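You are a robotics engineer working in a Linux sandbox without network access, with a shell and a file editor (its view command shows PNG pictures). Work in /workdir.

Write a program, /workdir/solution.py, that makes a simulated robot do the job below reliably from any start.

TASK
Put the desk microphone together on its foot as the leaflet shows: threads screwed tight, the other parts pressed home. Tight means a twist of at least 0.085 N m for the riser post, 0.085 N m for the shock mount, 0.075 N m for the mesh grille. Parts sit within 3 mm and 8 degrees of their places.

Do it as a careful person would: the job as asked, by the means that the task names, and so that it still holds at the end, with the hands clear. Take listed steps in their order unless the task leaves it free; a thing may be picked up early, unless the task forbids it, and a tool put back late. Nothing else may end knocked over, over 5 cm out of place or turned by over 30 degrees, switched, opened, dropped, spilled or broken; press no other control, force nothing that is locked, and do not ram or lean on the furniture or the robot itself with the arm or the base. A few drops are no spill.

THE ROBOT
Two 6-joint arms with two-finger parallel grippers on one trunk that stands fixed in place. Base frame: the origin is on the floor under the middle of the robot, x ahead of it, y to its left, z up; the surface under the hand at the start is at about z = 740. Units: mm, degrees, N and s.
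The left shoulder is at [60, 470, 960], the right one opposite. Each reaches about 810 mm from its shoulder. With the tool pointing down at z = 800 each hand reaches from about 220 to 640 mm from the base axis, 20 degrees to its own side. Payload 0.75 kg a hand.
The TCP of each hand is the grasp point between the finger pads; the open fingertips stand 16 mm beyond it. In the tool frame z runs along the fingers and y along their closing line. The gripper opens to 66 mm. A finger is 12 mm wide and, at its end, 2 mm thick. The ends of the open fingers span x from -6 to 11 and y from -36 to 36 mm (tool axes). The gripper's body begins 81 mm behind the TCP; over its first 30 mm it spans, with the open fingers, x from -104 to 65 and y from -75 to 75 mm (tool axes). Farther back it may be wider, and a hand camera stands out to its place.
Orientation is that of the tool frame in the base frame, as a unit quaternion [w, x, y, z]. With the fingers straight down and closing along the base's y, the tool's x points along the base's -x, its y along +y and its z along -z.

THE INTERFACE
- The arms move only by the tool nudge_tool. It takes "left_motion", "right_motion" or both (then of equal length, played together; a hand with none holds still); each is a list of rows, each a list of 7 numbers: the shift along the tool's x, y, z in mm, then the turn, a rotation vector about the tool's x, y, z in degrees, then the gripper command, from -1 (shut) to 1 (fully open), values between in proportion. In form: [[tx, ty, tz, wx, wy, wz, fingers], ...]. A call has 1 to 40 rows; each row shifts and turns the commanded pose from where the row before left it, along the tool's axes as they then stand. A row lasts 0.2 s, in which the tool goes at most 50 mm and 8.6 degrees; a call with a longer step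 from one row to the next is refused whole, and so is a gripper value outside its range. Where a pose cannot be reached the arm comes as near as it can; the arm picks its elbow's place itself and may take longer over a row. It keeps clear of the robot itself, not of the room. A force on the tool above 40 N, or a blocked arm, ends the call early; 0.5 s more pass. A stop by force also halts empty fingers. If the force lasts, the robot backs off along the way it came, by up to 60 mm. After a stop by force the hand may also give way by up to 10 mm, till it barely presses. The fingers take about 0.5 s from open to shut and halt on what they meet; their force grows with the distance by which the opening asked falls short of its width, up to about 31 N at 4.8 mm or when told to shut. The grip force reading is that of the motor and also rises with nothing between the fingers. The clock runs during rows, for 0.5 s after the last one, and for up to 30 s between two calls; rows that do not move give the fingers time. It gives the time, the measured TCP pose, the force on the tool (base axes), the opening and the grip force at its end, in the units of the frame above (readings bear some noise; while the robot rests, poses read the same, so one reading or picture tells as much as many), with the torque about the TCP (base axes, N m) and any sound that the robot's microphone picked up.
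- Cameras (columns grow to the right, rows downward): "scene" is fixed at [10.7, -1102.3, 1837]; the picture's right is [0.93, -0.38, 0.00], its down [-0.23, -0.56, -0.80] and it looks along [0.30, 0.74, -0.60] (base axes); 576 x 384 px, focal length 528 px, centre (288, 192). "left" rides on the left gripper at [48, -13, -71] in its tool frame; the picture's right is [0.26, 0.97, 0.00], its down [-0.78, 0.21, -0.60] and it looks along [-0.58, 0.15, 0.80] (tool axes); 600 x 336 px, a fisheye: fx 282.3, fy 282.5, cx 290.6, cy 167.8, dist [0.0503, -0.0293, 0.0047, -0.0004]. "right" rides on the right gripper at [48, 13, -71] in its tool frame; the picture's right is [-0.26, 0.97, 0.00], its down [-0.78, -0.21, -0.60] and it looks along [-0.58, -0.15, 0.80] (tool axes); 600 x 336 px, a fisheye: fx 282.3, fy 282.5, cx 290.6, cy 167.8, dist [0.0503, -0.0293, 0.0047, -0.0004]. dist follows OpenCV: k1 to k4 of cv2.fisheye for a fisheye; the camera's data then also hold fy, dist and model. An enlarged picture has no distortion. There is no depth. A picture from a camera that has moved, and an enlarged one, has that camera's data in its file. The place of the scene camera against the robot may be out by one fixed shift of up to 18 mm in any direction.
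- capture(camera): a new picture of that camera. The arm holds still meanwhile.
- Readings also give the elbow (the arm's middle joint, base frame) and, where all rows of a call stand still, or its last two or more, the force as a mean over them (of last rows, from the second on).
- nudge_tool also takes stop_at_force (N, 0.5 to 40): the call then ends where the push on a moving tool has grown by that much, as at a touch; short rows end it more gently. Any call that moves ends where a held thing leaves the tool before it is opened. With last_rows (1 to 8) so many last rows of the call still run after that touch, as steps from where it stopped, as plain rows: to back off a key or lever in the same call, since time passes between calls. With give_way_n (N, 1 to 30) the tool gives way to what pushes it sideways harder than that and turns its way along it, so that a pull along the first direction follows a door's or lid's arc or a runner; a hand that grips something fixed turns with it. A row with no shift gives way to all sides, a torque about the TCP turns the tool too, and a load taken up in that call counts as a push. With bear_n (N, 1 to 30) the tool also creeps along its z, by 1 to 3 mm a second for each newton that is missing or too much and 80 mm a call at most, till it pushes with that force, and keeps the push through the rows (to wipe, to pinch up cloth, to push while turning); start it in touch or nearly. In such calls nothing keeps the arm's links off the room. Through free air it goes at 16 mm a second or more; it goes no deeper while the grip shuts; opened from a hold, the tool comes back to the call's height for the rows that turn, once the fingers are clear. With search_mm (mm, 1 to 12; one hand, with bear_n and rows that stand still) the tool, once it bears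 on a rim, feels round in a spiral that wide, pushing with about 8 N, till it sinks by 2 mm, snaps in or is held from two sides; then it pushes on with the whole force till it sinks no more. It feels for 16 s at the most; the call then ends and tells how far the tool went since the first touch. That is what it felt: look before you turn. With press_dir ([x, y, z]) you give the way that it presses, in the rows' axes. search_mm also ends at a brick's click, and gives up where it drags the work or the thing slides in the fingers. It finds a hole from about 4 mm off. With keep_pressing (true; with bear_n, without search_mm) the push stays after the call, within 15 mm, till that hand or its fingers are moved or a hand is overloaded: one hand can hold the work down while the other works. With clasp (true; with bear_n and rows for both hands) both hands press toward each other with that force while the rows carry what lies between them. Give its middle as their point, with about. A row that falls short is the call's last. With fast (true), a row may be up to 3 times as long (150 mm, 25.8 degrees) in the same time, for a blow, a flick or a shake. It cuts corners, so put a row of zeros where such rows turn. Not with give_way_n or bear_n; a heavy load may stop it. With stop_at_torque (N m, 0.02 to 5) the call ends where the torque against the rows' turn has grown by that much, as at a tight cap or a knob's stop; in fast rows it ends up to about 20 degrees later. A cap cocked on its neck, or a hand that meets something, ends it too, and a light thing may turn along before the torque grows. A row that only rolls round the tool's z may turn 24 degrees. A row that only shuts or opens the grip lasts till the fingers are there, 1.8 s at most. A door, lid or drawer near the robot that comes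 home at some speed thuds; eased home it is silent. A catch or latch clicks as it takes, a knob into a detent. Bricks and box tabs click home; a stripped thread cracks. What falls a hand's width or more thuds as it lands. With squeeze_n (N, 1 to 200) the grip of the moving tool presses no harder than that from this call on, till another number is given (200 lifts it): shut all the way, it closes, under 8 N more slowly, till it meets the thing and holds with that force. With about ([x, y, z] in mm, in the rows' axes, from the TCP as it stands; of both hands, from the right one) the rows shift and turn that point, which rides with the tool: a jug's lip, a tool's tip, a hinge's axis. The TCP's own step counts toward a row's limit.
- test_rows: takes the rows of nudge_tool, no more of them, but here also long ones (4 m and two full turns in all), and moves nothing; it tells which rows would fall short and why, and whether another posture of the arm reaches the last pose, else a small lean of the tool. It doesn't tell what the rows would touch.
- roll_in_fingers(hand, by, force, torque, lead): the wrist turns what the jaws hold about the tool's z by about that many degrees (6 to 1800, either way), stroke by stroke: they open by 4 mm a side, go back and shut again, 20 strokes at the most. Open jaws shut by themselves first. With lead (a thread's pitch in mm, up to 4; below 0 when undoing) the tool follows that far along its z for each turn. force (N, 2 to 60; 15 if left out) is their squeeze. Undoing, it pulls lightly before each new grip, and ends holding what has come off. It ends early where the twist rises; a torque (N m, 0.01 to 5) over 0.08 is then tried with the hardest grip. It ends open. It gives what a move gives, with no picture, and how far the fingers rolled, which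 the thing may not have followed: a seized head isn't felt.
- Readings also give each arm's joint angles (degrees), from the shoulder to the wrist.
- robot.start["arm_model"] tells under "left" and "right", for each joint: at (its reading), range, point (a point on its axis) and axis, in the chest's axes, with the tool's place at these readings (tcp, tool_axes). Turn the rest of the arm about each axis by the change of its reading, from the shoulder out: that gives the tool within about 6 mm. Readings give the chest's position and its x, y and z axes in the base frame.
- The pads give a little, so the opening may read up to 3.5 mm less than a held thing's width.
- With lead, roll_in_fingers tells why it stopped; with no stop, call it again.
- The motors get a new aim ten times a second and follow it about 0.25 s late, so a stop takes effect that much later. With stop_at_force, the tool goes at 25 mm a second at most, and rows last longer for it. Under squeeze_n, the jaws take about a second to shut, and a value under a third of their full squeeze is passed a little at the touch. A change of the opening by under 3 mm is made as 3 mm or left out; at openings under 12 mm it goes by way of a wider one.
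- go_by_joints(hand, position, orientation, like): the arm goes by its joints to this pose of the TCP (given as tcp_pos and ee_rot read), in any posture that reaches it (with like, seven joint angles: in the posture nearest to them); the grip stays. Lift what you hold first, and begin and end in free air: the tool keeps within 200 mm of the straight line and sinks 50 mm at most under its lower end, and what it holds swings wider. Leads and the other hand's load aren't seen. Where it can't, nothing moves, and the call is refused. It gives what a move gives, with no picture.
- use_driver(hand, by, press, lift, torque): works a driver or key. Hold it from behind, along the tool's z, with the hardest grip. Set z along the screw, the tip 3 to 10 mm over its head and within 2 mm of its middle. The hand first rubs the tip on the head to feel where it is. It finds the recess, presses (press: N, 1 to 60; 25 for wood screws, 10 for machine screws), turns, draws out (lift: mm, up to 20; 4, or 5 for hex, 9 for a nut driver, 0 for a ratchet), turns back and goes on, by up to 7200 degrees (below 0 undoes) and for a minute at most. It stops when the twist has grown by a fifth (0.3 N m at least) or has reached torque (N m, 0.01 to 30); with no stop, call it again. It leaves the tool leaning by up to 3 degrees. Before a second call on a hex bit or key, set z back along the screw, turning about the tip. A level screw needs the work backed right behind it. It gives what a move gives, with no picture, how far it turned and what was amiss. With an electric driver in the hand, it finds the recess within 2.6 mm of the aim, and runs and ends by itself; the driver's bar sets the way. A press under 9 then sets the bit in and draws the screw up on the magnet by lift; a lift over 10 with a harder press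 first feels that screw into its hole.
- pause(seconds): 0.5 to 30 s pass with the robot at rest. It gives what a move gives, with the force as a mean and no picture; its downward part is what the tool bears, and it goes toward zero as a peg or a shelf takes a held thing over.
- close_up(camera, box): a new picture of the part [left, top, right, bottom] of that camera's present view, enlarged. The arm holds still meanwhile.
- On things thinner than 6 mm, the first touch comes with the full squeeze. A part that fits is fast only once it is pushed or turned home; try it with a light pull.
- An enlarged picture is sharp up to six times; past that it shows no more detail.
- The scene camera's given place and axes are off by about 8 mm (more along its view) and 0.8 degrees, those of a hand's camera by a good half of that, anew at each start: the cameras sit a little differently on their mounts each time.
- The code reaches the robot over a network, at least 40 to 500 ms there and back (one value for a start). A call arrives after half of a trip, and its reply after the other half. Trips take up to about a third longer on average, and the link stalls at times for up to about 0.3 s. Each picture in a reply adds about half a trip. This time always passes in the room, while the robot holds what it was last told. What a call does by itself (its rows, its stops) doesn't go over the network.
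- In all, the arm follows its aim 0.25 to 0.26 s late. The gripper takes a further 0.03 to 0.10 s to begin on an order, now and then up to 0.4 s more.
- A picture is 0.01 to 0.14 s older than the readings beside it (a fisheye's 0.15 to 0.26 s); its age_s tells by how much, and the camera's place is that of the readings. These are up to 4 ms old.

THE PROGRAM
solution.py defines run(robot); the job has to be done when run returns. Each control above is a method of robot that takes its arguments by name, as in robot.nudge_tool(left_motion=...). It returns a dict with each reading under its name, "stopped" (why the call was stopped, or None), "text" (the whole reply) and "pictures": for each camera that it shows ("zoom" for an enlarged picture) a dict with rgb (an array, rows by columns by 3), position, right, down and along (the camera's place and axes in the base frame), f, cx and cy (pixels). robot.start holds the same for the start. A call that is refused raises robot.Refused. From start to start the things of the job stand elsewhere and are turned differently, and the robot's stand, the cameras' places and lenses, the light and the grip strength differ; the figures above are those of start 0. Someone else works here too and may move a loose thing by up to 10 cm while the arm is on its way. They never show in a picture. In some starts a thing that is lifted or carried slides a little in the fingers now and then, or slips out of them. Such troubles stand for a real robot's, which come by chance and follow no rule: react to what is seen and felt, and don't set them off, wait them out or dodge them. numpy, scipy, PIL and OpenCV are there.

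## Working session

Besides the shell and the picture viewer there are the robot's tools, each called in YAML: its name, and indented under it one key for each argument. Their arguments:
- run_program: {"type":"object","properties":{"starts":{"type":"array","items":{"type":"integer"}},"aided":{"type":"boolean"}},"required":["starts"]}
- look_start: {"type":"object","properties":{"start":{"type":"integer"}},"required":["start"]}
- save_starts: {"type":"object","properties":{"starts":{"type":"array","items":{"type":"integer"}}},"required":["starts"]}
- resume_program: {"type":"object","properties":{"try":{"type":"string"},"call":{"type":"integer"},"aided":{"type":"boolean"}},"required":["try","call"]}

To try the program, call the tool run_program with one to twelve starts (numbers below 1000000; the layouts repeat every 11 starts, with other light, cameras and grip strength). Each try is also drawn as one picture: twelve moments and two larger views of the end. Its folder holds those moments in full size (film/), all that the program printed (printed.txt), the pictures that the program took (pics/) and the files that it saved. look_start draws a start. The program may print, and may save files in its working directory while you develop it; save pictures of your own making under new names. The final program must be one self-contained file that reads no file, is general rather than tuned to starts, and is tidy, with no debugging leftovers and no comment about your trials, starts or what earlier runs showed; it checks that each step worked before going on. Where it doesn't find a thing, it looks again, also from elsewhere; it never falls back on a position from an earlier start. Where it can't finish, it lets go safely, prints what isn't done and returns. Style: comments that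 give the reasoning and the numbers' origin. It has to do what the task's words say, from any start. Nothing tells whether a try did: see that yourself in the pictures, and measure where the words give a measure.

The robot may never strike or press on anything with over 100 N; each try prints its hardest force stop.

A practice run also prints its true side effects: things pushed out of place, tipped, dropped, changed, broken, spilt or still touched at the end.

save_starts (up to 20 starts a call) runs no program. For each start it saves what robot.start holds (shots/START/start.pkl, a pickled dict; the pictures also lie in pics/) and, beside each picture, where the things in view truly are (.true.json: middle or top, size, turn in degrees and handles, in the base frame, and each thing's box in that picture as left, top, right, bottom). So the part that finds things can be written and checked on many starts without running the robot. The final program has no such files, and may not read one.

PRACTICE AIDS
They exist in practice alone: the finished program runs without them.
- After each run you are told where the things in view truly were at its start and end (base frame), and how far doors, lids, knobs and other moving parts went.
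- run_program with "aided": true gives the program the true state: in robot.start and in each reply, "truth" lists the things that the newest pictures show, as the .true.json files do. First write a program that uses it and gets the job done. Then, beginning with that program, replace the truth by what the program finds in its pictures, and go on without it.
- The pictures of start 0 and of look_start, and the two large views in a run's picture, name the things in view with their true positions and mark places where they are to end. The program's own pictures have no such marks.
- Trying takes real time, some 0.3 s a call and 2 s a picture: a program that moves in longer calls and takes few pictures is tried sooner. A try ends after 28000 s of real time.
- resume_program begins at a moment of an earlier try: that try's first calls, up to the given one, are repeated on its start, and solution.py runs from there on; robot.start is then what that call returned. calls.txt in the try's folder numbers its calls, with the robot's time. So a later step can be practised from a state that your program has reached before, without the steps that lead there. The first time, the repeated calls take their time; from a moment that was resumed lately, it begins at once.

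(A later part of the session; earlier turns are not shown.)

```bash
cd /workdir; ls; ls src dev runs; cat src/a_head.py src/b_arm.py
```

```text
dev
m.png
m_scene.png
mont.py
pics
runs
shots
showtruth.py
solution.py
src
start0
dev:
e1.py
e2.py
e3.py
e4.py
grid0.py
kin0.py
lib0.py
log.py
util.py

runs:
002_start6
003_start10
004_start10
005_start10
005_start3
005_start7
006_start3
007_start1
007_start3
007_start9

src:
a_head.py
b_arm.py
c_board.py
"""Puts the desk microphone together on its foot.

Units are mm, degrees, N and s. Poses are (position, rotation matrix) in the base frame.
"""
import itertools

import cv2
import numpy as np
from scipy import ndimage
from scipy.optimize import least_squares
from scipy.spatial.transform import Rotation

X, Y, UP = np.eye(3)
TOOL_DOWN = np.diag([-1.0, 1.0, -1.0])
TABLE_Z = 740.0                    # given; the calibration ties the hands to it through the board


class Trouble(Exception):
    """A step did not work out; it may be tried again after a new look."""


def norm(v):
    return np.linalg.norm(v, axis=-1)


def unit(v):
    v = np.asarray(v, float)
    return v / np.maximum(norm(v), 1e-9)[..., None]


def turn(vector):
    """Rotation matrix of a rotation vector in degrees."""
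    x, y, z = np.radians(vector)
    a = np.sqrt(x * x + y * y + z * z) + 1e-12
    K = np.array([[0, -z, y], [z, 0, -x], [-y, x, 0]]) / a
    return np.eye(3) + np.sin(a) * K + (1 - np.cos(a)) * K @ K


def turn_of(R):
    return np.degrees(Rotation.from_matrix(R).as_rotvec())


def about_y(degrees):
    c, s = np.cos(np.radians(degrees)), np.sin(np.radians(degrees))
    return np.array([[c, 0, s], [0, 1, 0], [-s, 0, c]])


def about_z(degrees):
    c, s = np.cos(np.radians(degrees)), np.sin(np.radians(degrees))
    return np.array([[c, -s, 0], [s, c, 0], [0, 0, 1]])


def angle_between(a, b):
    return np.degrees(np.arccos(np.clip(unit(a) @ unit(b), -1, 1)))


def bearing(v):
    return np.degrees(np.arctan2(v[1], v[0]))


def swing(a, b):
    """The shortest rotation that takes direction a to direction b."""
    axis = np.cross(a, b)
    if norm(axis) < 1e-9:
        axis = np.cross(a, X if abs(a[0]) < 0.9 else Y)
    return turn(unit(axis) * angle_between(a, b))


def frame(z, y):
    """Axes with this z and with y as near to the given one as may be."""
    z = unit(z)
    y = unit(y - z * (y @ z))
    return np.stack([np.cross(y, z), y, z], 1)


def compose(a, b):
    return a[0] + a[1] @ b[0], a[1] @ b[1]


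def inverse(a):
    return -a[1].T @ a[0], a[1].T


def shifted(pose, by):
    return pose[0] + by, pose[1]


# ---------------------------------------------------------------------------------------------
# The arms
# ---------------------------------------------------------------------------------------------

# Link lengths and joint ranges as robot.start["arm_model"] gives them, less its idle third joint.
UPPER_ARM = np.array([59.55, 0.0, 300.0])
FOREARM, HAND = 300.0, 199.7
JOINT_LOW = np.array([-175.0, -104, 2, -175, -105, -175])
JOINT_HIGH = np.array([175.0, 70, 178, 175, 126, 175])
STRAIGHT_ELBOW = 11.2              # the elbow's reading with the arm at full stretch

# How the soft joints behave, measured on this kind of arm: a joint moves only once its aim is
# FRICTION degrees ahead, and it yields by GIVE degrees for each N m that weight or a push puts on it.
FRICTION = np.array([0.18, 1.18, 0.33, 0.12, 0.25, 0.3])
GIVE = np.array([0.15, 0.16, 0.09, 0.9, 0.7, 0.9])
LINK_WEIGHTS = np.array([9.3, 3.8, 4.8, 8.3])      # N: upper arm, forearm, wrist, gripper

OPEN = 66.0                        # widest opening of the fingers


class Arm:
    """One arm, moved in true coordinates: its readings are corrected by calibrated offsets,
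    and its aims lead the wanted path by the joints' sag and friction."""

    def __init__(self, robot, side):
        self.robot, self.side = robot, side
        self.sign = 1 if side == "right" else -1
        model = robot.start["arm_model"][side]
        self.shoulder = np.add(model["point"][1], np.round(robot.start["chest position"]))
        self.offset = np.zeros(6)          # true joint angles less their readings
        self.shift = np.zeros(3)           # true shoulder less the given one
        picture = robot.start["pictures"][side]
        self.given_mount = compose(inverse(self.forward(np.delete(model["at"], 2), given=True)),
                                   camera_pose(picture))
        self.mount = self.given_mount      # the camera in the tool frame
        self.lean = np.zeros(6)            # which way each joint last strained against its friction
        self.trim = np.zeros(6)            # what the model of sag and friction leaves unexplained
        self.load = 0.0                    # weight of the thing held
        self.opening = OPEN
        self.aim = None                    # the commanded pose, once it is known
        self.take(robot.start)

    def chain(self, q, given=False):
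        """Tool pose, and a point on and the direction of each joint's axis."""
        s = self.sign
        shoulder = self.shoulder if given else self.shoulder + self.shift
        waist = about_z(s * q[0])
        upper = waist @ about_y(q[1])
        elbow = shoulder + upper @ UPPER_ARM
        fore = upper @ about_y(q[2])
        wrist = elbow + FOREARM * fore[:, 2]
        rolled = fore @ about_z(s * q[3])
        R = rolled @ about_y(q[4]) @ about_z(s * q[5])
        points = np.array([shoulder, shoulder, elbow, wrist, wrist, wrist])
        axes = np.array([s * UP, waist[:, 1], waist[:, 1], s * fore[:, 2], rolled[:, 1], s * R[:, 2]])
        return (wrist + HAND * R[:, 2], R), points, axes

    def forward(self, q, given=False):
        return self.chain(q, given)[0]

    def jacobian(self, q, point=(0, 0, 0)):
        """Shift of a point of the tool (mm) and turn of the tool (degrees) per degree of each joint."""
        (p, R), points, axes = self.chain(q)
        return np.vstack([np.radians(np.cross(axes, p + R @ point - points)).T, axes.T])

    def postures(self, pose, spare=4.0):
        """The true joint angles, elbow up, that reach a pose and keep clear of the joints' ends."""
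        p, R = pose
        wrist = p - HAND * R[:, 2] - self.shoulder - self.shift
        a, d = norm(UPPER_ARM), norm(wrist)
        if not 150 < d < a + FOREARM - 2.5:      # the last 2.5 mm of stretch take 10 degrees of elbow
            return []
        heading = bearing(wrist)
        slope = np.degrees(np.arctan2(norm(wrist[:2]), wrist[2]))
        upper = slope - np.degrees(np.arccos((a * a + d * d - FOREARM ** 2) / (2 * a * d)))
        fore = slope + np.degrees(np.arccos((FOREARM ** 2 + d * d - a * a) / (2 * FOREARM * d)))
        M = (about_z(heading) @ about_y(fore)).T @ R
        found = []
        for k in (1, -1):
            q = np.array([self.sign * heading, upper - STRAIGHT_ELBOW, fore - upper + STRAIGHT_ELBOW,
                          self.sign * bearing(k * M[:, 2]), k * np.degrees(np.arccos(np.clip(M[2, 2], -1, 1))),
                          self.sign * bearing([-k * M[2, 0], k * M[2, 1]])])
            if np.all(q - self.offset > JOINT_LOW + spare) and np.all(q - self.offset < JOINT_HIGH - spare):
                found.append(q)
        return found

    def nearest(self, pose, q):
        found = self.postures(pose)
        return min(found, key=lambda other: np.abs(other - q).max()) if found else None

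    def read_joints(self, q, pose):
        """Joint readings are rounded to 0.1 degrees; the pose read with them sharpens them."""
        p, R = self.forward(q, given=True)
        weight = np.r_[[1 / 0.06] * 3, [1 / 0.05] * 3]
        A = np.vstack([self.jacobian(q) * weight[:, None], np.eye(6) / 0.05])
        b = np.r_[np.r_[pose[0] - p, turn_of(pose[1] @ R.T)] * weight, np.zeros(6)]
        return q + np.linalg.lstsq(A, b, rcond=None)[0]

    def take(self, reply):
        """Keeps the readings of a reply."""
        get = lambda name: reply[f"{self.side}_{name}"]
        w, x, y, z = get("ee_rot")
        pose = np.array(get("tcp_pos")), Rotation.from_quat([x, y, z, w]).as_matrix()
        self.reading = self.read_joints(np.delete(get("joint angles"), 2), pose)
        self.force = np.array(reply.get(f"{self.side}_mean force", get("force")))
        self.torque = np.array(get("ft_torque"))
        self.width = get("gripper_width")
        return reply

    @property
    def q(self):
        return self.reading + self.offset

    @property
    def pose(self):
        return self.forward(self.q)

    def aim_for(self, q, push=(0, 0, 0)):
        """The commanded pose that brings the joints to q, or holds them there pushing with a force."""
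        (p, R), points, axes = self.chain(q)
        shoulder, elbow, wrist = points[1:4]
        places = np.array([0.3 * shoulder + 0.7 * elbow, 0.65 * elbow + 0.35 * wrist,
                           0.13 * elbow + 0.87 * wrist, wrist + R @ [-12, 0, 73], p])
        forces = np.r_[LINK_WEIGHTS, self.load][:, None] * UP
        forces[-1] += push
        torque = [axes[j] @ np.cross(places[first:] - points[j], forces[first:]).sum(0) / 1000
                  for j, first in enumerate((0, 0, 1, 2, 3, 3))]
        aim = q - self.offset + GIVE * torque + FRICTION * self.lean + self.trim
        aim[2] = max(aim[2], STRAIGHT_ELBOW + 4)
        return self.forward(aim, given=True)

    def send(self, aims, **options):
        """Plays commanded poses, one a row, and more rows where a step would be too long."""
        rows = []
        fingers = 2 * self.opening / OPEN - 1
        for p, R in aims:
            spin = turn_of(self.aim[1].T @ R)
            n = int(max(norm(p - self.aim[0]) / 48, norm(spin) / 8.4)) + 1
            for k in range(n):
                axes = self.aim[1] @ turn(spin * k / n)
                rows.append([float(v) for v in (*axes.T @ (p - self.aim[0]) / n, *spin / n, fingers)])
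            self.aim = p, R
        for first in range(0, len(rows), 40):
            reply = self.take(self.robot.nudge_tool(**{f"{self.side}_motion": rows[first:first + 40]}, **options))
            if reply["stopped"]:
                self.lose_aim()
                raise Trouble(f"the {self.side} arm was stopped: {reply['stopped']}")
        return reply

    def lose_aim(self):
        """After a stop or a built-in motion the robot aims to hold the arm where it stands."""
        self.lean, self.trim = np.zeros(6), np.zeros(6)
        self.aim = self.aim_for(self.q)

    def follow(self, path, free=True, rest=1, push=(0, 0, 0)):
        """Follows true joint angles, one set a row. In free air what is missed at the end trims
        later aims; in touch with something it must not, or the push would build up."""
        aims, last = [], self.q
        for i, q in enumerate(path):
            lean = np.where(np.abs(q - last) > 0.035, np.sign(q - last), self.lean)
            if i == 0 and np.any(lean != self.lean):
                self.lean = lean                  # a row of its own takes up the friction
                aims.append(self.aim_for(last, push))
            self.lean = lean
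            self.trim *= np.exp(-np.abs(q - last) / 20)      # a trim holds only nearby
            aims.append(self.aim_for(q, push))
            last = q
        reply = self.send(aims + aims[-1:] * rest)
        if free:
            self.trim = np.clip(self.trim + last - self.q, -1.5, 1.5)
        return reply

    def line(self, goal, step=20.0, spin=6.0, start=None):
        """Joint angles along a straight line to a pose, or None where it can't be followed."""
        q = self.q if start is None else start
        p, R = self.forward(q)
        rotation = turn_of(R.T @ goal[1])
        n = int(max(norm(goal[0] - p) / step, norm(rotation) / spin)) + 1
        path = []
        for k in np.arange(1, n + 1) / n:
            after = self.nearest((p + k * (goal[0] - p), R @ turn(k * rotation)), q)
            if after is None or np.abs(after - q).max() > 20:      # a jump: the wrist would flip
                return None
            path.append(after)
            q = after
        return path

    def move(self, goal, step=20.0, **options):
        path = self.line(goal, step)
        if path is None:
            raise Trouble(f"the {self.side} arm can't go straight to {goal[0].round()}")
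        return self.follow(path, **options)

    def settle(self, goal, point=(0, 0, 0), within=0.5, tries=6):
        """Brings a point of the tool to where it would be at the goal. The wrist moves in jerks
        of some 0.4 degrees, so it is left alone once it is that near, and the arm does the rest."""
        for _ in range(tries):
            p, R = self.pose
            miss = np.r_[goal[0] + goal[1] @ point - p - R @ point, turn_of(goal[1] @ R.T)]
            square = norm(miss[3:]) < 0.9
            if square and norm(miss[:2]) < within and abs(miss[2]) < 2 * within:
                break
            J, step = self.jacobian(self.q, point), np.zeros(6)
            if square:
                step[:3] = np.linalg.solve(J[:3, :3].T @ J[:3, :3] + 0.1 * np.eye(3), J[:3, :3].T @ miss[:3])
            else:
                step = np.linalg.solve(J.T @ J + 0.01 * np.eye(6), J.T @ miss)
            self.follow([self.q + step])
        p, R = self.pose
        return goal[0] + goal[1] @ point - p - R @ point

    def jump(self, q):
        """Goes by the joints through free air, which also fixes the commanded pose anew."""
        self.lean, self.trim = np.sign(np.round(q - self.q)), np.zeros(6)
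        p, R = self.aim_for(q)
        x, y, z, w = Rotation.from_matrix(R).as_quat()
        try:
            reply = self.robot.go_by_joints(hand=self.side, position=p.tolist(),
                                            orientation=[float(v) for v in (w, x, y, z)],
                                            like=np.insert(q - self.offset, 2, 0).tolist())
        except self.robot.Refused as refusal:
            raise Trouble(f"the {self.side} arm can't change its posture: {refusal}")
        self.aim = p, R
        if self.take(reply)["stopped"]:
            self.lose_aim()
            raise Trouble(f"the {self.side} arm was stopped: {reply['stopped']}")

    def wait(self, rows=2):
        return self.send([self.aim] * rows)

    def grip(self, opening, **options):
        self.opening = float(np.clip(opening, 0, OPEN))
        self.send([self.aim] * 3, **options)
        return self.width

    def look(self, at=None, radius=60.0):
        """An enlarged picture, of what lies within a radius of a point or else of the view's middle."""
        box = [132, 0, 468, 336]
        if at is not None:
            lens = self.robot.start["pictures"][self.side]
            p, R = compose(self.pose, self.mount)
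            ray = R.T @ (at - p)
            off_axis = np.radians(angle_between(ray, UP))      # near enough the fisheye's image height
            middle = [lens["cx"], lens["cy"]] + lens["f"] * off_axis * unit(ray[:2])
            half = np.clip(lens["f"] * np.arctan(radius / norm(ray)), 45, 168)
            u, v = np.clip(middle, half, [600 - half, 336 - half])
            box = [int(u - half), int(v - half), int(u + half), int(v + half)]
        picture = self.robot.close_up(camera=self.side, box=box)["pictures"]["zoom"]
        self.reading = self.read_joints(self.reading, compose(camera_pose(picture), inverse(self.given_mount)))
        return View(picture, compose(self.pose, self.mount), self)
```

```bash
cd /workdir; cat src/c_board.py; cat dev/log.py dev/e4.py dev/util.py
```

```text
# ---------------------------------------------------------------------------------------------
# Pictures, the board, and the calibration of the arms on its grid
# ---------------------------------------------------------------------------------------------

# The project board as measured in pictures: 250 x 500 mm, 8 mm thick, with a 20 mm grid drawn
# from its middle. Its own frame lies in the middle of its top, with y along the long side.
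BOARD_HALF = np.array([125.0, 250.0])
BOARD_Z = TABLE_Z + 8
CELL = 20.0


def camera_pose(picture):
    u, _, v = np.linalg.svd(np.stack([picture["right"], picture["down"], picture["along"]], 1))
    return np.array(picture["position"], float), u @ v


class View:
    """A picture without distortion and the pose of its camera."""

    def __init__(self, picture, pose, arm=None):
        self.rgb, self.f, self.pose, self.arm = picture["rgb"], picture["f"], pose, arm
        self.centre = np.array([picture["cx"], picture["cy"]]) - 0.5
        self.size = np.array(self.rgb.shape[1::-1])
        self.log = np.log(self.rgb.astype(np.float32) + 8)      # in logs, light and shade only add
        if arm:
            self.reading, self.opening = arm.reading, arm.width

    def project(self, points, pose=None):
        p, R = pose or self.pose
        local = (points - p) @ R
        return local[..., :2] / np.maximum(local[..., 2:], 1e-3) * self.f + self.centre

    def rays(self, pixels):
        """Directions of pixels in the camera's axes."""
        return np.concatenate([(pixels - self.centre) / self.f, np.ones(pixels.shape[:-1] + (1,))], -1)

    def shows(self, pixels, border=2):
        return np.all((pixels >= border) & (pixels <= self.size - 1 - border), -1)

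    def sample(self, image, pixels):
        """Nearest values of an image; pixels outside take the border's."""
        u, v = np.moveaxis(np.clip(pixels + 0.5, 0, self.size - 1).astype(int), -1, 0)
        return image[v, u]


def outline_votes(view, camera, places):
    """For each place of the board's middle (camera in the board's axes), along how much of its
    outline the picture turns from the greyish board to the yellower wood."""
    smooth = cv2.GaussianBlur(view.log, (0, 0), 1.2)
    yellow = np.where(smooth.mean(-1) > np.log(55), smooth[..., 0] - smooth[..., 2], np.nan)
    points, outward = [], []
    for axis, side in itertools.product((0, 1), (-1, 1)):
        for along in np.arange(4 - BOARD_HALF[1 - axis], BOARD_HALF[1 - axis], 8):
            outward.append(side * np.eye(3)[axis])
            points.append(outward[-1] * BOARD_HALF[axis] + along * np.eye(3)[1 - axis])
    inside, outside = (view.project(places[:, None] + points + by * np.array(outward), camera) for by in (-4, 4))
    step = view.sample(yellow, outside) - view.sample(yellow, inside)
    return ((step > 0.1) & (step < 0.7) & view.shows(inside) & view.shows(outside)).sum(1)


def find_board(view):
    """The board's pose in a picture of the scene camera, as good as that camera's: some 3 cm."""
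    places = np.array([[x, y, BOARD_Z] for x in range(380, 760, 4) for y in range(-300, 300, 8)])
    best = 0, None
    for yaw in range(-12, 13, 3):
        R = about_z(yaw)
        votes = outline_votes(view, compose(inverse((np.zeros(3), R)), view.pose), places @ R)
        if votes.max() > best[0]:
            best = votes.max(), (places[votes.argmax()], R)
    return best[1] if best[0] >= 40 else None      # a fifth of the outline


def grid_points(view, camera):
    """Rays to points on the grid's faint lines, which coordinate each line fixes, and weights."""
    fine = 0.5
    x, y = np.meshgrid(*(np.arange(-half - 40, half + 40, fine) for half in BOARD_HALF), indexing="ij")
    plane = np.stack([x, y, 0 * x], -1)
    pixels = view.project(plane, camera).astype(np.float32)
    sharp = view.f * camera[0][2] / ((plane - camera[0]) ** 2).sum(-1) > 0.55      # pixels per mm
    grey = view.log.mean(-1)
    soft = cv2.GaussianBlur(view.log, (0, 0), 1.5)
    clutter = ((ndimage.gaussian_gradient_magnitude(grey, 1.6) > 0.022) | (soft.mean(-1) < np.log(60))
               | (soft[..., 0] - soft[..., 2] < 0.05))          # edges, dark things, grey things
    clutter = ndimage.maximum_filter(clutter, 7)
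    usable = ndimage.minimum_filter(view.shows(pixels) & sharp & ~view.sample(clutter, pixels), 7)
    flat = cv2.remap(grey, pixels, None, cv2.INTER_LINEAR)
    found = []
    for axis in (0, 1):
        # Lines are few grey levels above the grain, so they are smoothed along their length.
        ridge = -ndimage.gaussian_filter(flat, np.roll([1.3, 5], axis), order=np.roll([2, 0], axis))
        before, after = np.roll(ridge, 1, axis), np.roll(ridge, -1, axis)
        crest = usable & (ridge > 0.0012) & (ridge >= ndimage.maximum_filter1d(ridge, 21, axis))
        crest &= np.indices(crest.shape)[1 - axis] % 8 == 0
        exact = (before - after)[crest] / (2 * (before + after - 2 * ridge)[crest] - 1e-9) * fine
        rays = view.rays(view.project(plane[crest] + exact[:, None] * np.eye(3)[axis], camera))
        found.append((rays, np.full(len(rays), axis), np.minimum(ridge[crest] / 0.004, 1)))
    return [np.concatenate(column) for column in zip(*found)]


def fit_grid(view, camera):
    """The camera's pose in the board's frame, up to whole cells, from a guess that may be 8 degrees
    out: the fit starts on a clear patch of grid and grows from it. None without enough grid."""
    rays, axis, weight = grid_points(view, camera)
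    if len(rays) < 150:
        return None

    def on_board(change):
        p, directions = camera[0] + change[3:], rays @ (turn(change[:3]) @ camera[1]).T
        return (p - directions * (p[2] / directions[:, 2])[:, None])[:, :2]

    def across(change):
        return on_board(change)[np.arange(len(rays)), axis]

    spots = on_board(np.zeros(6))
    seeds = spots[::max(1, len(spots) // 150)]
    near = np.exp(-0.5 * (norm(seeds[:, None] - spots) / 22) ** 2)
    phase = weight * np.exp(2j * np.pi * across(np.zeros(6)) / CELL)
    waves = np.stack([near[:, axis == k] @ phase[axis == k] for k in (0, 1)], 1)
    promise = np.abs(waves).prod(1)
    prior = np.diag(1 / np.array([4, 4, 4, 30, 30, 10.0]) ** 2)
    best = 0, None
    for _ in range(3):
        seed = promise.argmax()
        promise *= norm(seeds - seeds[seed]) > 50
        first = np.r_[0, 0, 0, -np.angle(waves[seed]) * CELL / (2 * np.pi), 0]
        change = first.copy()
        for radius, limit in np.repeat([(25, 4.5), (30, 3), (40, 3), (55, 2.3), (75, 2.3), (100, 2.3), (140, 1.8),
                                        (200, 1.5), (300, 1.5), (600, 1), (600, 0.75)], 2, 0):
            now = across(change)
            J = np.stack([(across(change + 0.01 * e) - now) / 0.01 for e in np.eye(6)], 1)
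            miss = (now + CELL / 2) % CELL - CELL / 2
            w = weight * (norm(spots - seeds[seed]) < radius) * np.maximum(0, 1 - (miss / limit) ** 2) ** 2 / 0.09
            change -= np.linalg.solve(J.T @ (J * w[:, None]) + prior, J.T @ (w * miss) + prior @ (change - first))
        count = min(((np.abs(miss) < 0.4) & (axis == k)).sum() for k in (0, 1))
        if count > best[0]:
            best = count, (camera[0] + change[3:], turn(change[:3]) @ camera[1])
    return best[1] if best[0] >= 70 else None


def calibrate(arm, views, board):
    """Fits the arm's joint offsets and its camera's mount to pictures of the grid.
    Returns the board's pose as this arm finds it, and how many pictures agree with the fit."""
    seen = [(view, fit_grid(view, compose(inverse(board), view.pose))) for view in views]
    seen = [(view, camera) for view, camera in seen if camera is not None]
    if len(seen) < 4:
        return board, 0
    # Offsets of joints 2 to 6 (the first one's goes into the board's pose), the mount's shift and
    # turn, the board's shift and turn; the spreads are those that the robot's description gives.
    spread = np.r_[[3.0] * 5, [4.0] * 3, [0.4] * 3, 50, 50, 1, 5]

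    def apply(x):
        arm.offset = np.r_[0, x[:5]]
        arm.mount = arm.given_mount[0] + x[5:8], arm.given_mount[1] @ turn(x[8:11])
        return board[0] + x[11:14], board[1] @ about_z(x[14])

    def misses(x):
        to_board = inverse(apply(x))
        rows = []
        for view, camera in seen:
            p, R = compose(to_board, compose(arm.forward(view.reading + arm.offset), arm.mount))
            rows.append(np.r_[p - camera[0], turn_of(R @ camera[1].T)])
        return np.array(rows)

    def solve(x, sideways):
        cells = np.round(misses(x)[:, :2] / CELL) * CELL
        scale = np.array([sideways, sideways, 0.4, 0.06, 0.06, 0.06])
        scaled = lambda x: ((misses(x) - np.pad(cells, ((0, 0), (0, 4)))) / scale).ravel()
        # Large misses count less and less, so that one bad picture does not spoil the rest.
        return least_squares(lambda x: np.r_[np.arcsinh(scaled(x)), x / spread], x, x_scale=spread).x

    # Tilt and height don't depend on which cell is which; they fix the offsets well enough to tell.
    x = solve(np.zeros(15), 1e4)
    phase = np.angle(np.exp(2j * np.pi * misses(x)[:, :2] / CELL).sum(0)) * CELL / (2 * np.pi)
    x[11:14] += apply(x)[1] @ np.r_[phase, 0]
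    x = solve(solve(x, 2.0), 0.4)
    miss = misses(x)
    miss[:, :2] = (miss[:, :2] + CELL / 2) % CELL - CELL / 2
    agreeing = ((norm(miss[:, :3]) < 1.5) & (norm(miss[:, 3:]) < 0.3)).sum()
    # The board's outline tells the whole cells.
    board = apply(x)
    cells = CELL * np.array([[i, j, 0] for i in range(-5, 6) for j in range(-5, 6)])
    votes = 0
    for view in views:
        view.pose = compose(arm.forward(view.reading + arm.offset), arm.mount)
        votes = votes + outline_votes(view, compose(inverse(board), view.pose), cells)
    return shifted(board, board[1] @ cells[votes.argmax()]), agreeing


def join_arms(arms, boards):
    """Each arm found the board in a frame of its own. Returns the one pose of the board that puts
    both shoulders where they are given, and turns and shifts the arms to agree with it."""
    left, right = (board[1].T @ (arm.shoulder - board[0]) for arm, board in zip(arms, boards))
    R = about_z(bearing(arms[0].shoulder - arms[1].shoulder) - bearing(left - right))
    p = (arms[0].shoulder + arms[1].shoulder - R @ (left + right)) / 2
    p[2] = BOARD_Z
    for arm, board, shoulder in zip(arms, boards, (left, right)):
        arm.offset[0] = arm.sign * bearing((R @ board[1].T)[:, 0])
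        arm.shift = p + R @ shoulder - arm.shoulder
    return p, R


PARKED = np.array([-10.0, -20, 110, 0, 85, 0])      # beside the work, hand down, over the table

# Where the hand's camera looks for calibration, and how: the spot on the board (y toward the arm's
# own side), the tool's lean away from the shoulder and across that way, and its roll. Offsets show
# only in postures that differ; together the views also cover the arm's half of the board.
SURVEY = [(-70, 190, 0, 0, 0), (20, 200, 25, -20, 50), (-20, 130, 10, 25, 110), (40, 60, 35, 10, 40),
          (-60, 20, 15, -25, -10), (30, 90, 30, -10, -60), (-60, 130, -5, 15, -110), (-40, 60, 20, 20, -30)]


def survey_postures(arm, board):
    for x, y, outward, across, roll in SURVEY:
        spot = board[0] + board[1] @ [x, -arm.sign * y, 0]
        away = about_z(bearing(spot - arm.shoulder))
        for more in (0, 10, 20, 30):
            R = away @ turn([arm.sign * across, -outward - more, 0]) @ about_z(arm.sign * roll) @ TOOL_DOWN
            sight = R @ arm.mount[1] @ unit([0, -0.25, 1])      # the free part of the picture
            # The TCP stays 150 mm over the board: well above the parts even with 35 mm of error.
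            height = 150 + (R @ arm.mount[0])[2]
            p = spot + sight * height / sight[2] - R @ arm.mount[0]
            q = arm.nearest((p, R), PARKED)
            if q is not None and p[0] < board[0][0] + 60:
                yield q
                break




# ---- development harness (not part of the final program) ----
import pickle, time, traceback
np.set_printoptions(suppress=True, linewidth=200, precision=2)
class Log:
    def __init__(s,robot):
        s.r=robot; s.start=robot.start; s.Refused=robot.Refused; s.log=[('start',{},s.strip(robot.start))]; s.notes=[]; s.npic=0; s.truth={}; s.keep(robot.start)
    def keep(s,r):
        for t in r.get('truth') or []: s.truth[t['name']]=t
        s.t=r.get('time_s',getattr(s,'t',0))
    def strip(s,r):
        o={k:v for k,v in r.items() if k!='pictures'}
        o['pictures']={c:{k:v for k,v in p.items() if k!='rgb'} for c,p in r.get('pictures',{}).items()}
        return o
    def __getattr__(s,n):
        f=getattr(s.r,n)
        def g(**kw):
            r=f(**kw); s.log.append((n,kw,s.strip(r))); s.keep(r)
            if n=='close_up': r['pictures']['zoom']['n']=s.npic; s.npic+=1
            return r
        return g
    def save(s): pickle.dump(s.log,open('log.pkl','wb')); pickle.dump(VIEWS,open('views.pkl','wb'))
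VIEWS=[]
_vi=View.__init__
def _view_init(self,picture,pose,arm=None):
    _vi(self,picture,pose,arm); self.n=picture.get('n')
    VIEWS.append(dict(n=self.n,pose=pose,side=arm and arm.side,reading=arm and arm.reading,opening=arm and arm.width,cal=arm and (arm.offset.copy(),arm.shift.copy(),arm.mount)))
View.__init__=_view_init
def setup(robot):
    arms=[Arm(robot,'left'),Arm(robot,'right')]
    for a in arms: a.jump(PARKED)
    pic=robot.capture(camera='scene')['pictures']['scene']; sv=View(pic,camera_pose(pic))
    board=find_board(sv); print('rough',board[0],bearing(board[1][:,0]))
    boards=[]
    for a in arms:
        views=[]
        for q in survey_postures(a,board):
            a.jump(q); a.wait(2); views.append(a.look())
        a.jump(PARKED); t0=time.time()
        b,n=calibrate(a,views,board); boards.append(b); print(a.side,len(views),n,b[0],bearing(b[1][:,0]),time.time()-t0)
    board=join_arms(arms,boards); print('board',board[0],bearing(board[1][:,0]),robot.truth.get('beige project board'))
    for a in arms: print(a.offset,a.shift,a.mount[0]-a.given_mount[0])
    pickle.dump((board,[(a.offset,a.shift,a.mount) for a in arms]),open('cal.pkl','wb'))
    return arms,board,sv
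def scene_zoom(robot,sv,at,radius):
    u,v=sv.project(np.array(at,float)); h=max(48,sv.f*radius/norm(at-sv.pose[0]))
    pic=robot.close_up(camera='scene',box=[int(max(0,u-h)),int(max(0,v-h*2/3)),int(min(576,u+h)),int(min(384,v+h*2/3))])['pictures']['zoom']
    return View(pic,sv.pose)
def run(robot):
    robot=Log(robot)
    try:
        arms,board,sv=setup(robot); L,Rr=arms
        for dy in(-120,120): scene_zoom(robot,sv,board[0]+[0,dy,0],190)
        rng=np.random.default_rng(0)
        far=Rr if sv.pose[0][1]>0 else L; s=-far.sign
        for roll in(0,60,120,-60,-120):
            goal=(np.array([420,s*60,860.]),about_z(roll)@TOOL_DOWN); far.jump(far.nearest(goal,PARKED)); far.wait()
            scene_zoom(robot,sv,far.pose[0]+[0,0,70],190); VIEWS[-1]['tool']=far.pose
        far.jump(PARKED)
        L.jump(L.nearest((np.array([350,150,900.]),TOOL_DOWN),PARKED))
        for i in range(8):
            goal=(np.array([rng.uniform(280,380),rng.uniform(-20,150),rng.uniform(850,950)]),TOOL_DOWN); n0=len(robot.log)
            L.move(goal); e0=goal[0]-L.pose[0]; e=L.settle(goal); n=len(robot.log)-n0
            g2=shifted(goal,[0,0,-15]); L.move(g2,step=3); print('move',e0,'settle',e,n,'down',g2[0]-L.pose[0],L.trim)
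        f=np.array(robot.truth['stand foot']['centre']); f[2]=785
        L.grip(30); L.move((f+[0,0,60],TOOL_DOWN)); print(L.settle((f+[0,0,60],TOOL_DOWN))); L.look(f,60)
        L.move((f,TOOL_DOWN),step=5); print(L.settle((f,TOOL_DOWN))); L.look(f,40); print('w',L.grip(0),L.force)
        for dz in(3,6,10,20,30):
            L.move((f+[0,0,dz],TOOL_DOWN),step=3,free=False,rest=3); print(dz,L.pose[0]-f,L.force,L.width)
        L.look(f,80)
        L.load=5
        g=np.array([290,130,785-8.]); R=about_z(-70)@TOOL_DOWN
        L.move((g+[0,0,38],R),step=10,free=False,rest=3); print(L.pose[0]-g,L.force,L.width); L.look(g,80)
        for dz in(10,5,2,0,-2,-4):
            L.move((g+[0,0,dz],R),step=3,free=False,rest=3); print(dz,L.pose[0]-g,L.force,L.width)
        L.grip(30); L.load=0; L.move((g+[0,0,120],R)); L.look(g,80); L.jump(PARKED); robot.capture(camera='scene')
    except Exception: traceback.print_exc(file=__import__('sys').stdout)
    finally: robot.save()
import numpy as np, json, glob, pickle, cv2
from PIL import Image
def loadpic(f):
    j=json.load(open(f[:-4]+'.json')); p={k:(np.array(v,float) if isinstance(v,list) else v) for k,v in j.items()}
    p['rgb']=np.array(Image.open(f).convert('RGB')); return p
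def run(n): return glob.glob('/workdir/runs/%03d_*'%n)[0]
def log(n): return pickle.load(open(run(n)+'/log.pkl','rb'))
def load_src(*names):
    import builtins
    g={}; exec(''.join(open('/workdir/'+n).read() for n in names),g); return g
class Fake:
    def __init__(s,d):
        s.L=pickle.load(open(d+'/log.pkl','rb')); s.start=s.L[0][2]
def aim_track(G,d,side):
    """(call index, name, aim joints, read joints, reply, rows)"""
    r=Fake(d); a=G['Arm'](r,side); aim=None; out=[]
    from scipy.spatial.transform import Rotation as Rot
    for i,(n,kw,rep) in enumerate(r.L):
        if n=='go_by_joints' and kw['hand']==side:
            w,x,y,z=kw['orientation']; aim=(np.array(kw['position']),Rot.from_quat([x,y,z,w]).as_matrix()); rows=0
        elif n=='nudge_tool' and side+'_motion' in kw and aim is not None:
            rows=len(kw[side+'_motion'])
            for row in kw[side+'_motion']: aim=(aim[0]+aim[1]@row[:3],aim[1]@G['turn'](row[3:6]))
        else: continue
        a.take(rep); out.append((i,n,a.nearest(aim,a.q),a.q,rep,rows))
    return out
```

```bash
cd /workdir; ls runs/007_start3/pics | head -60; cat mont.py; python3 mont.py 3 1 runs/007_start3/pics/0{19,20,21,22,23,24}_zoom.png 2>&1 | tail -1
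```

```text
000_left.json
000_left.png
000_right.json
000_right.png
000_scene.json
000_scene.png
003_scene.json
003_scene.png
007_zoom.json
007_zoom.png
010_zoom.json
010_zoom.png
014_zoom.json
014_zoom.png
017_zoom.json
017_zoom.png
021_zoom.json
021_zoom.png
024_zoom.json
024_zoom.png
028_zoom.json
028_zoom.png
031_zoom.json
031_zoom.png
037_zoom.json
037_zoom.png
040_zoom.json
040_zoom.png
044_zoom.json
044_zoom.png
047_zoom.json
047_zoom.png
051_zoom.json
051_zoom.png
054_zoom.json
054_zoom.png
058_zoom.json
058_zoom.png
061_zoom.json
061_zoom.png
064_zoom.json
064_zoom.png
065_zoom.json
065_zoom.png
069_zoom.json
069_zoom.png
072_zoom.json
072_zoom.png
076_zoom.json
076_zoom.png
080_zoom.json
080_zoom.png
083_zoom.json
083_zoom.png
146_zoom.json
146_zoom.png
151_zoom.json
151_zoom.png
159_zoom.json
159_zoom.png
import sys,glob
from PIL import Image, ImageDraw
# mont.py cols scale files...
cols=int(sys.argv[1]); sc=float(sys.argv[2]); fs=sys.argv[3:]
ims=[Image.open(f).convert('RGB') for f in fs]
W=int(max(i.size[0] for i in ims)*sc); H=int(max(i.size[1] for i in ims)*sc)
m=Image.new('RGB',(W*cols,H*((len(ims)+cols-1)//cols)))
for i,im in enumerate(ims):
    im=im.resize((int(im.size[0]*sc),int(im.size[1]*sc)),Image.LANCZOS)
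    ImageDraw.Draw(im).text((2,2),fs[i].split('/')[-1][:-4],fill=(255,255,0))
    m.paste(im,((i%cols)*W,(i//cols)*H))
m.save('m.png')
FileNotFoundError: [Errno 2] No such file or directory: 'runs/007_start3/pics/019_zoom.png'
```

View /workdir/m.png

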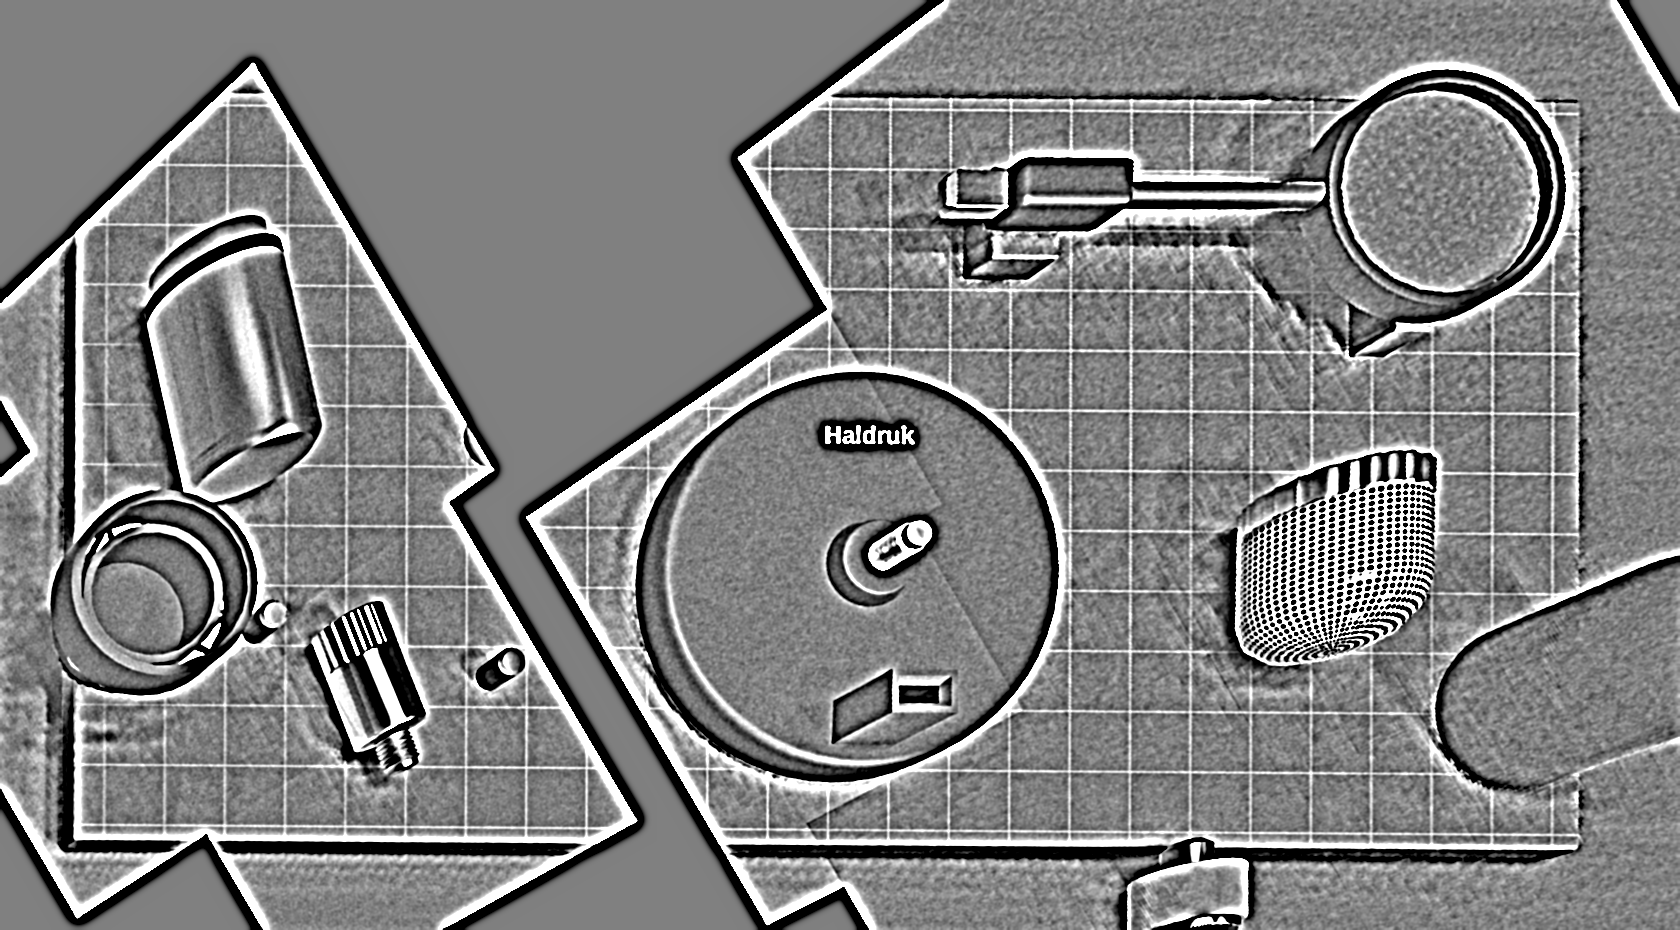

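```bash
cd /workdir; python3 mont.py 3 1 runs/007_start3/pics/0{64,69,72,76,80,83}_zoom.png 2>&1 | tail -1
```

```text
(no output)
```

View /workdir/m.png

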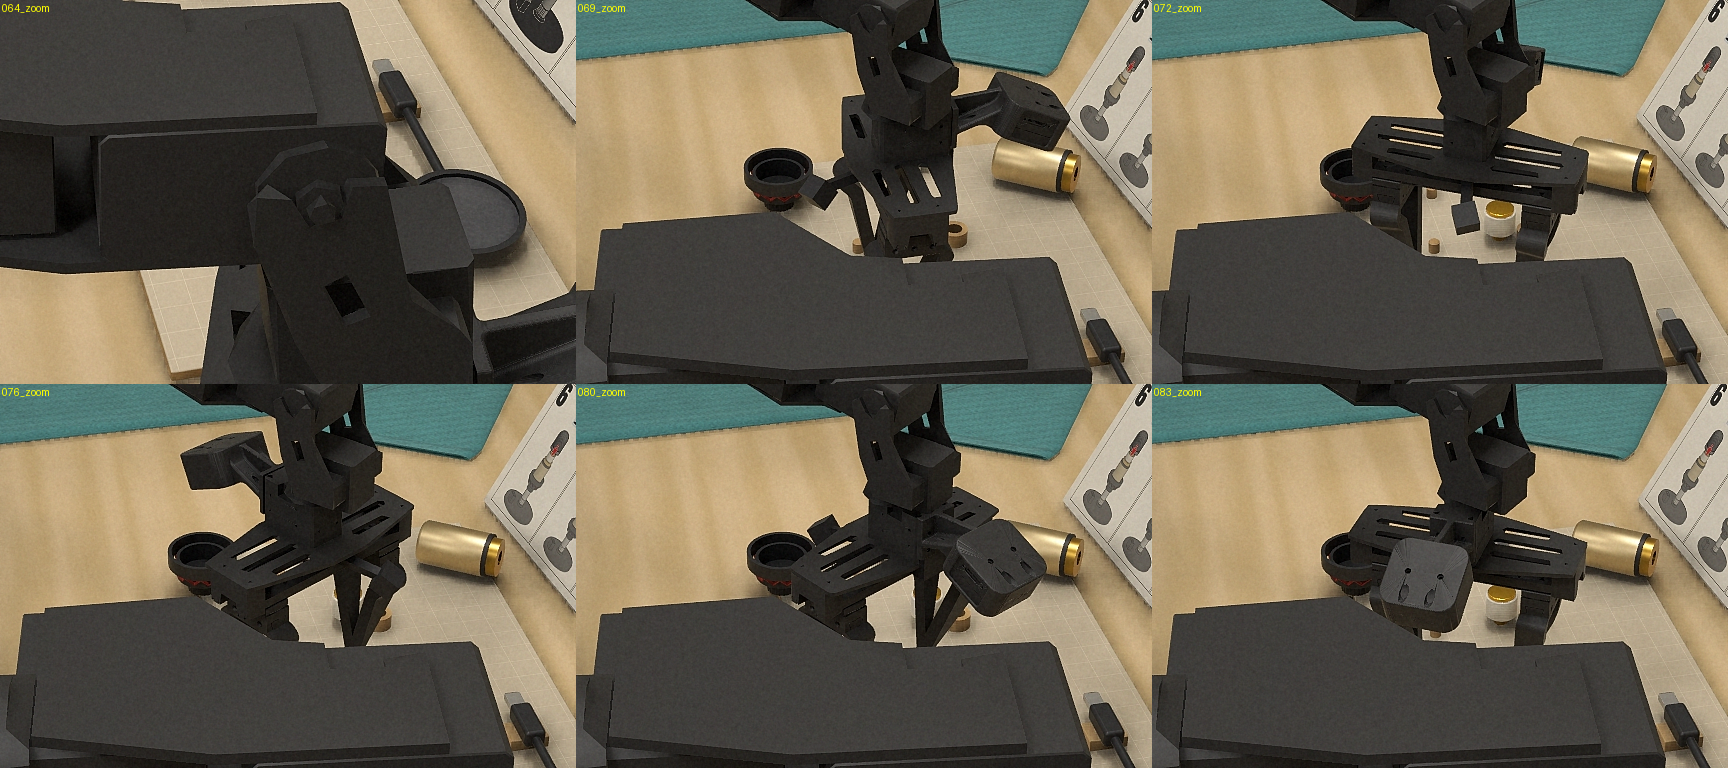

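```bash
cd /workdir; for s in 1 9; do ls runs/007_start$s/pics/*zoom.png | sed -n '19,23p'; done > /tmp/l; python3 mont.py 3 1 $(cat /tmp/l | head -9)
```

```text
(no output)
```

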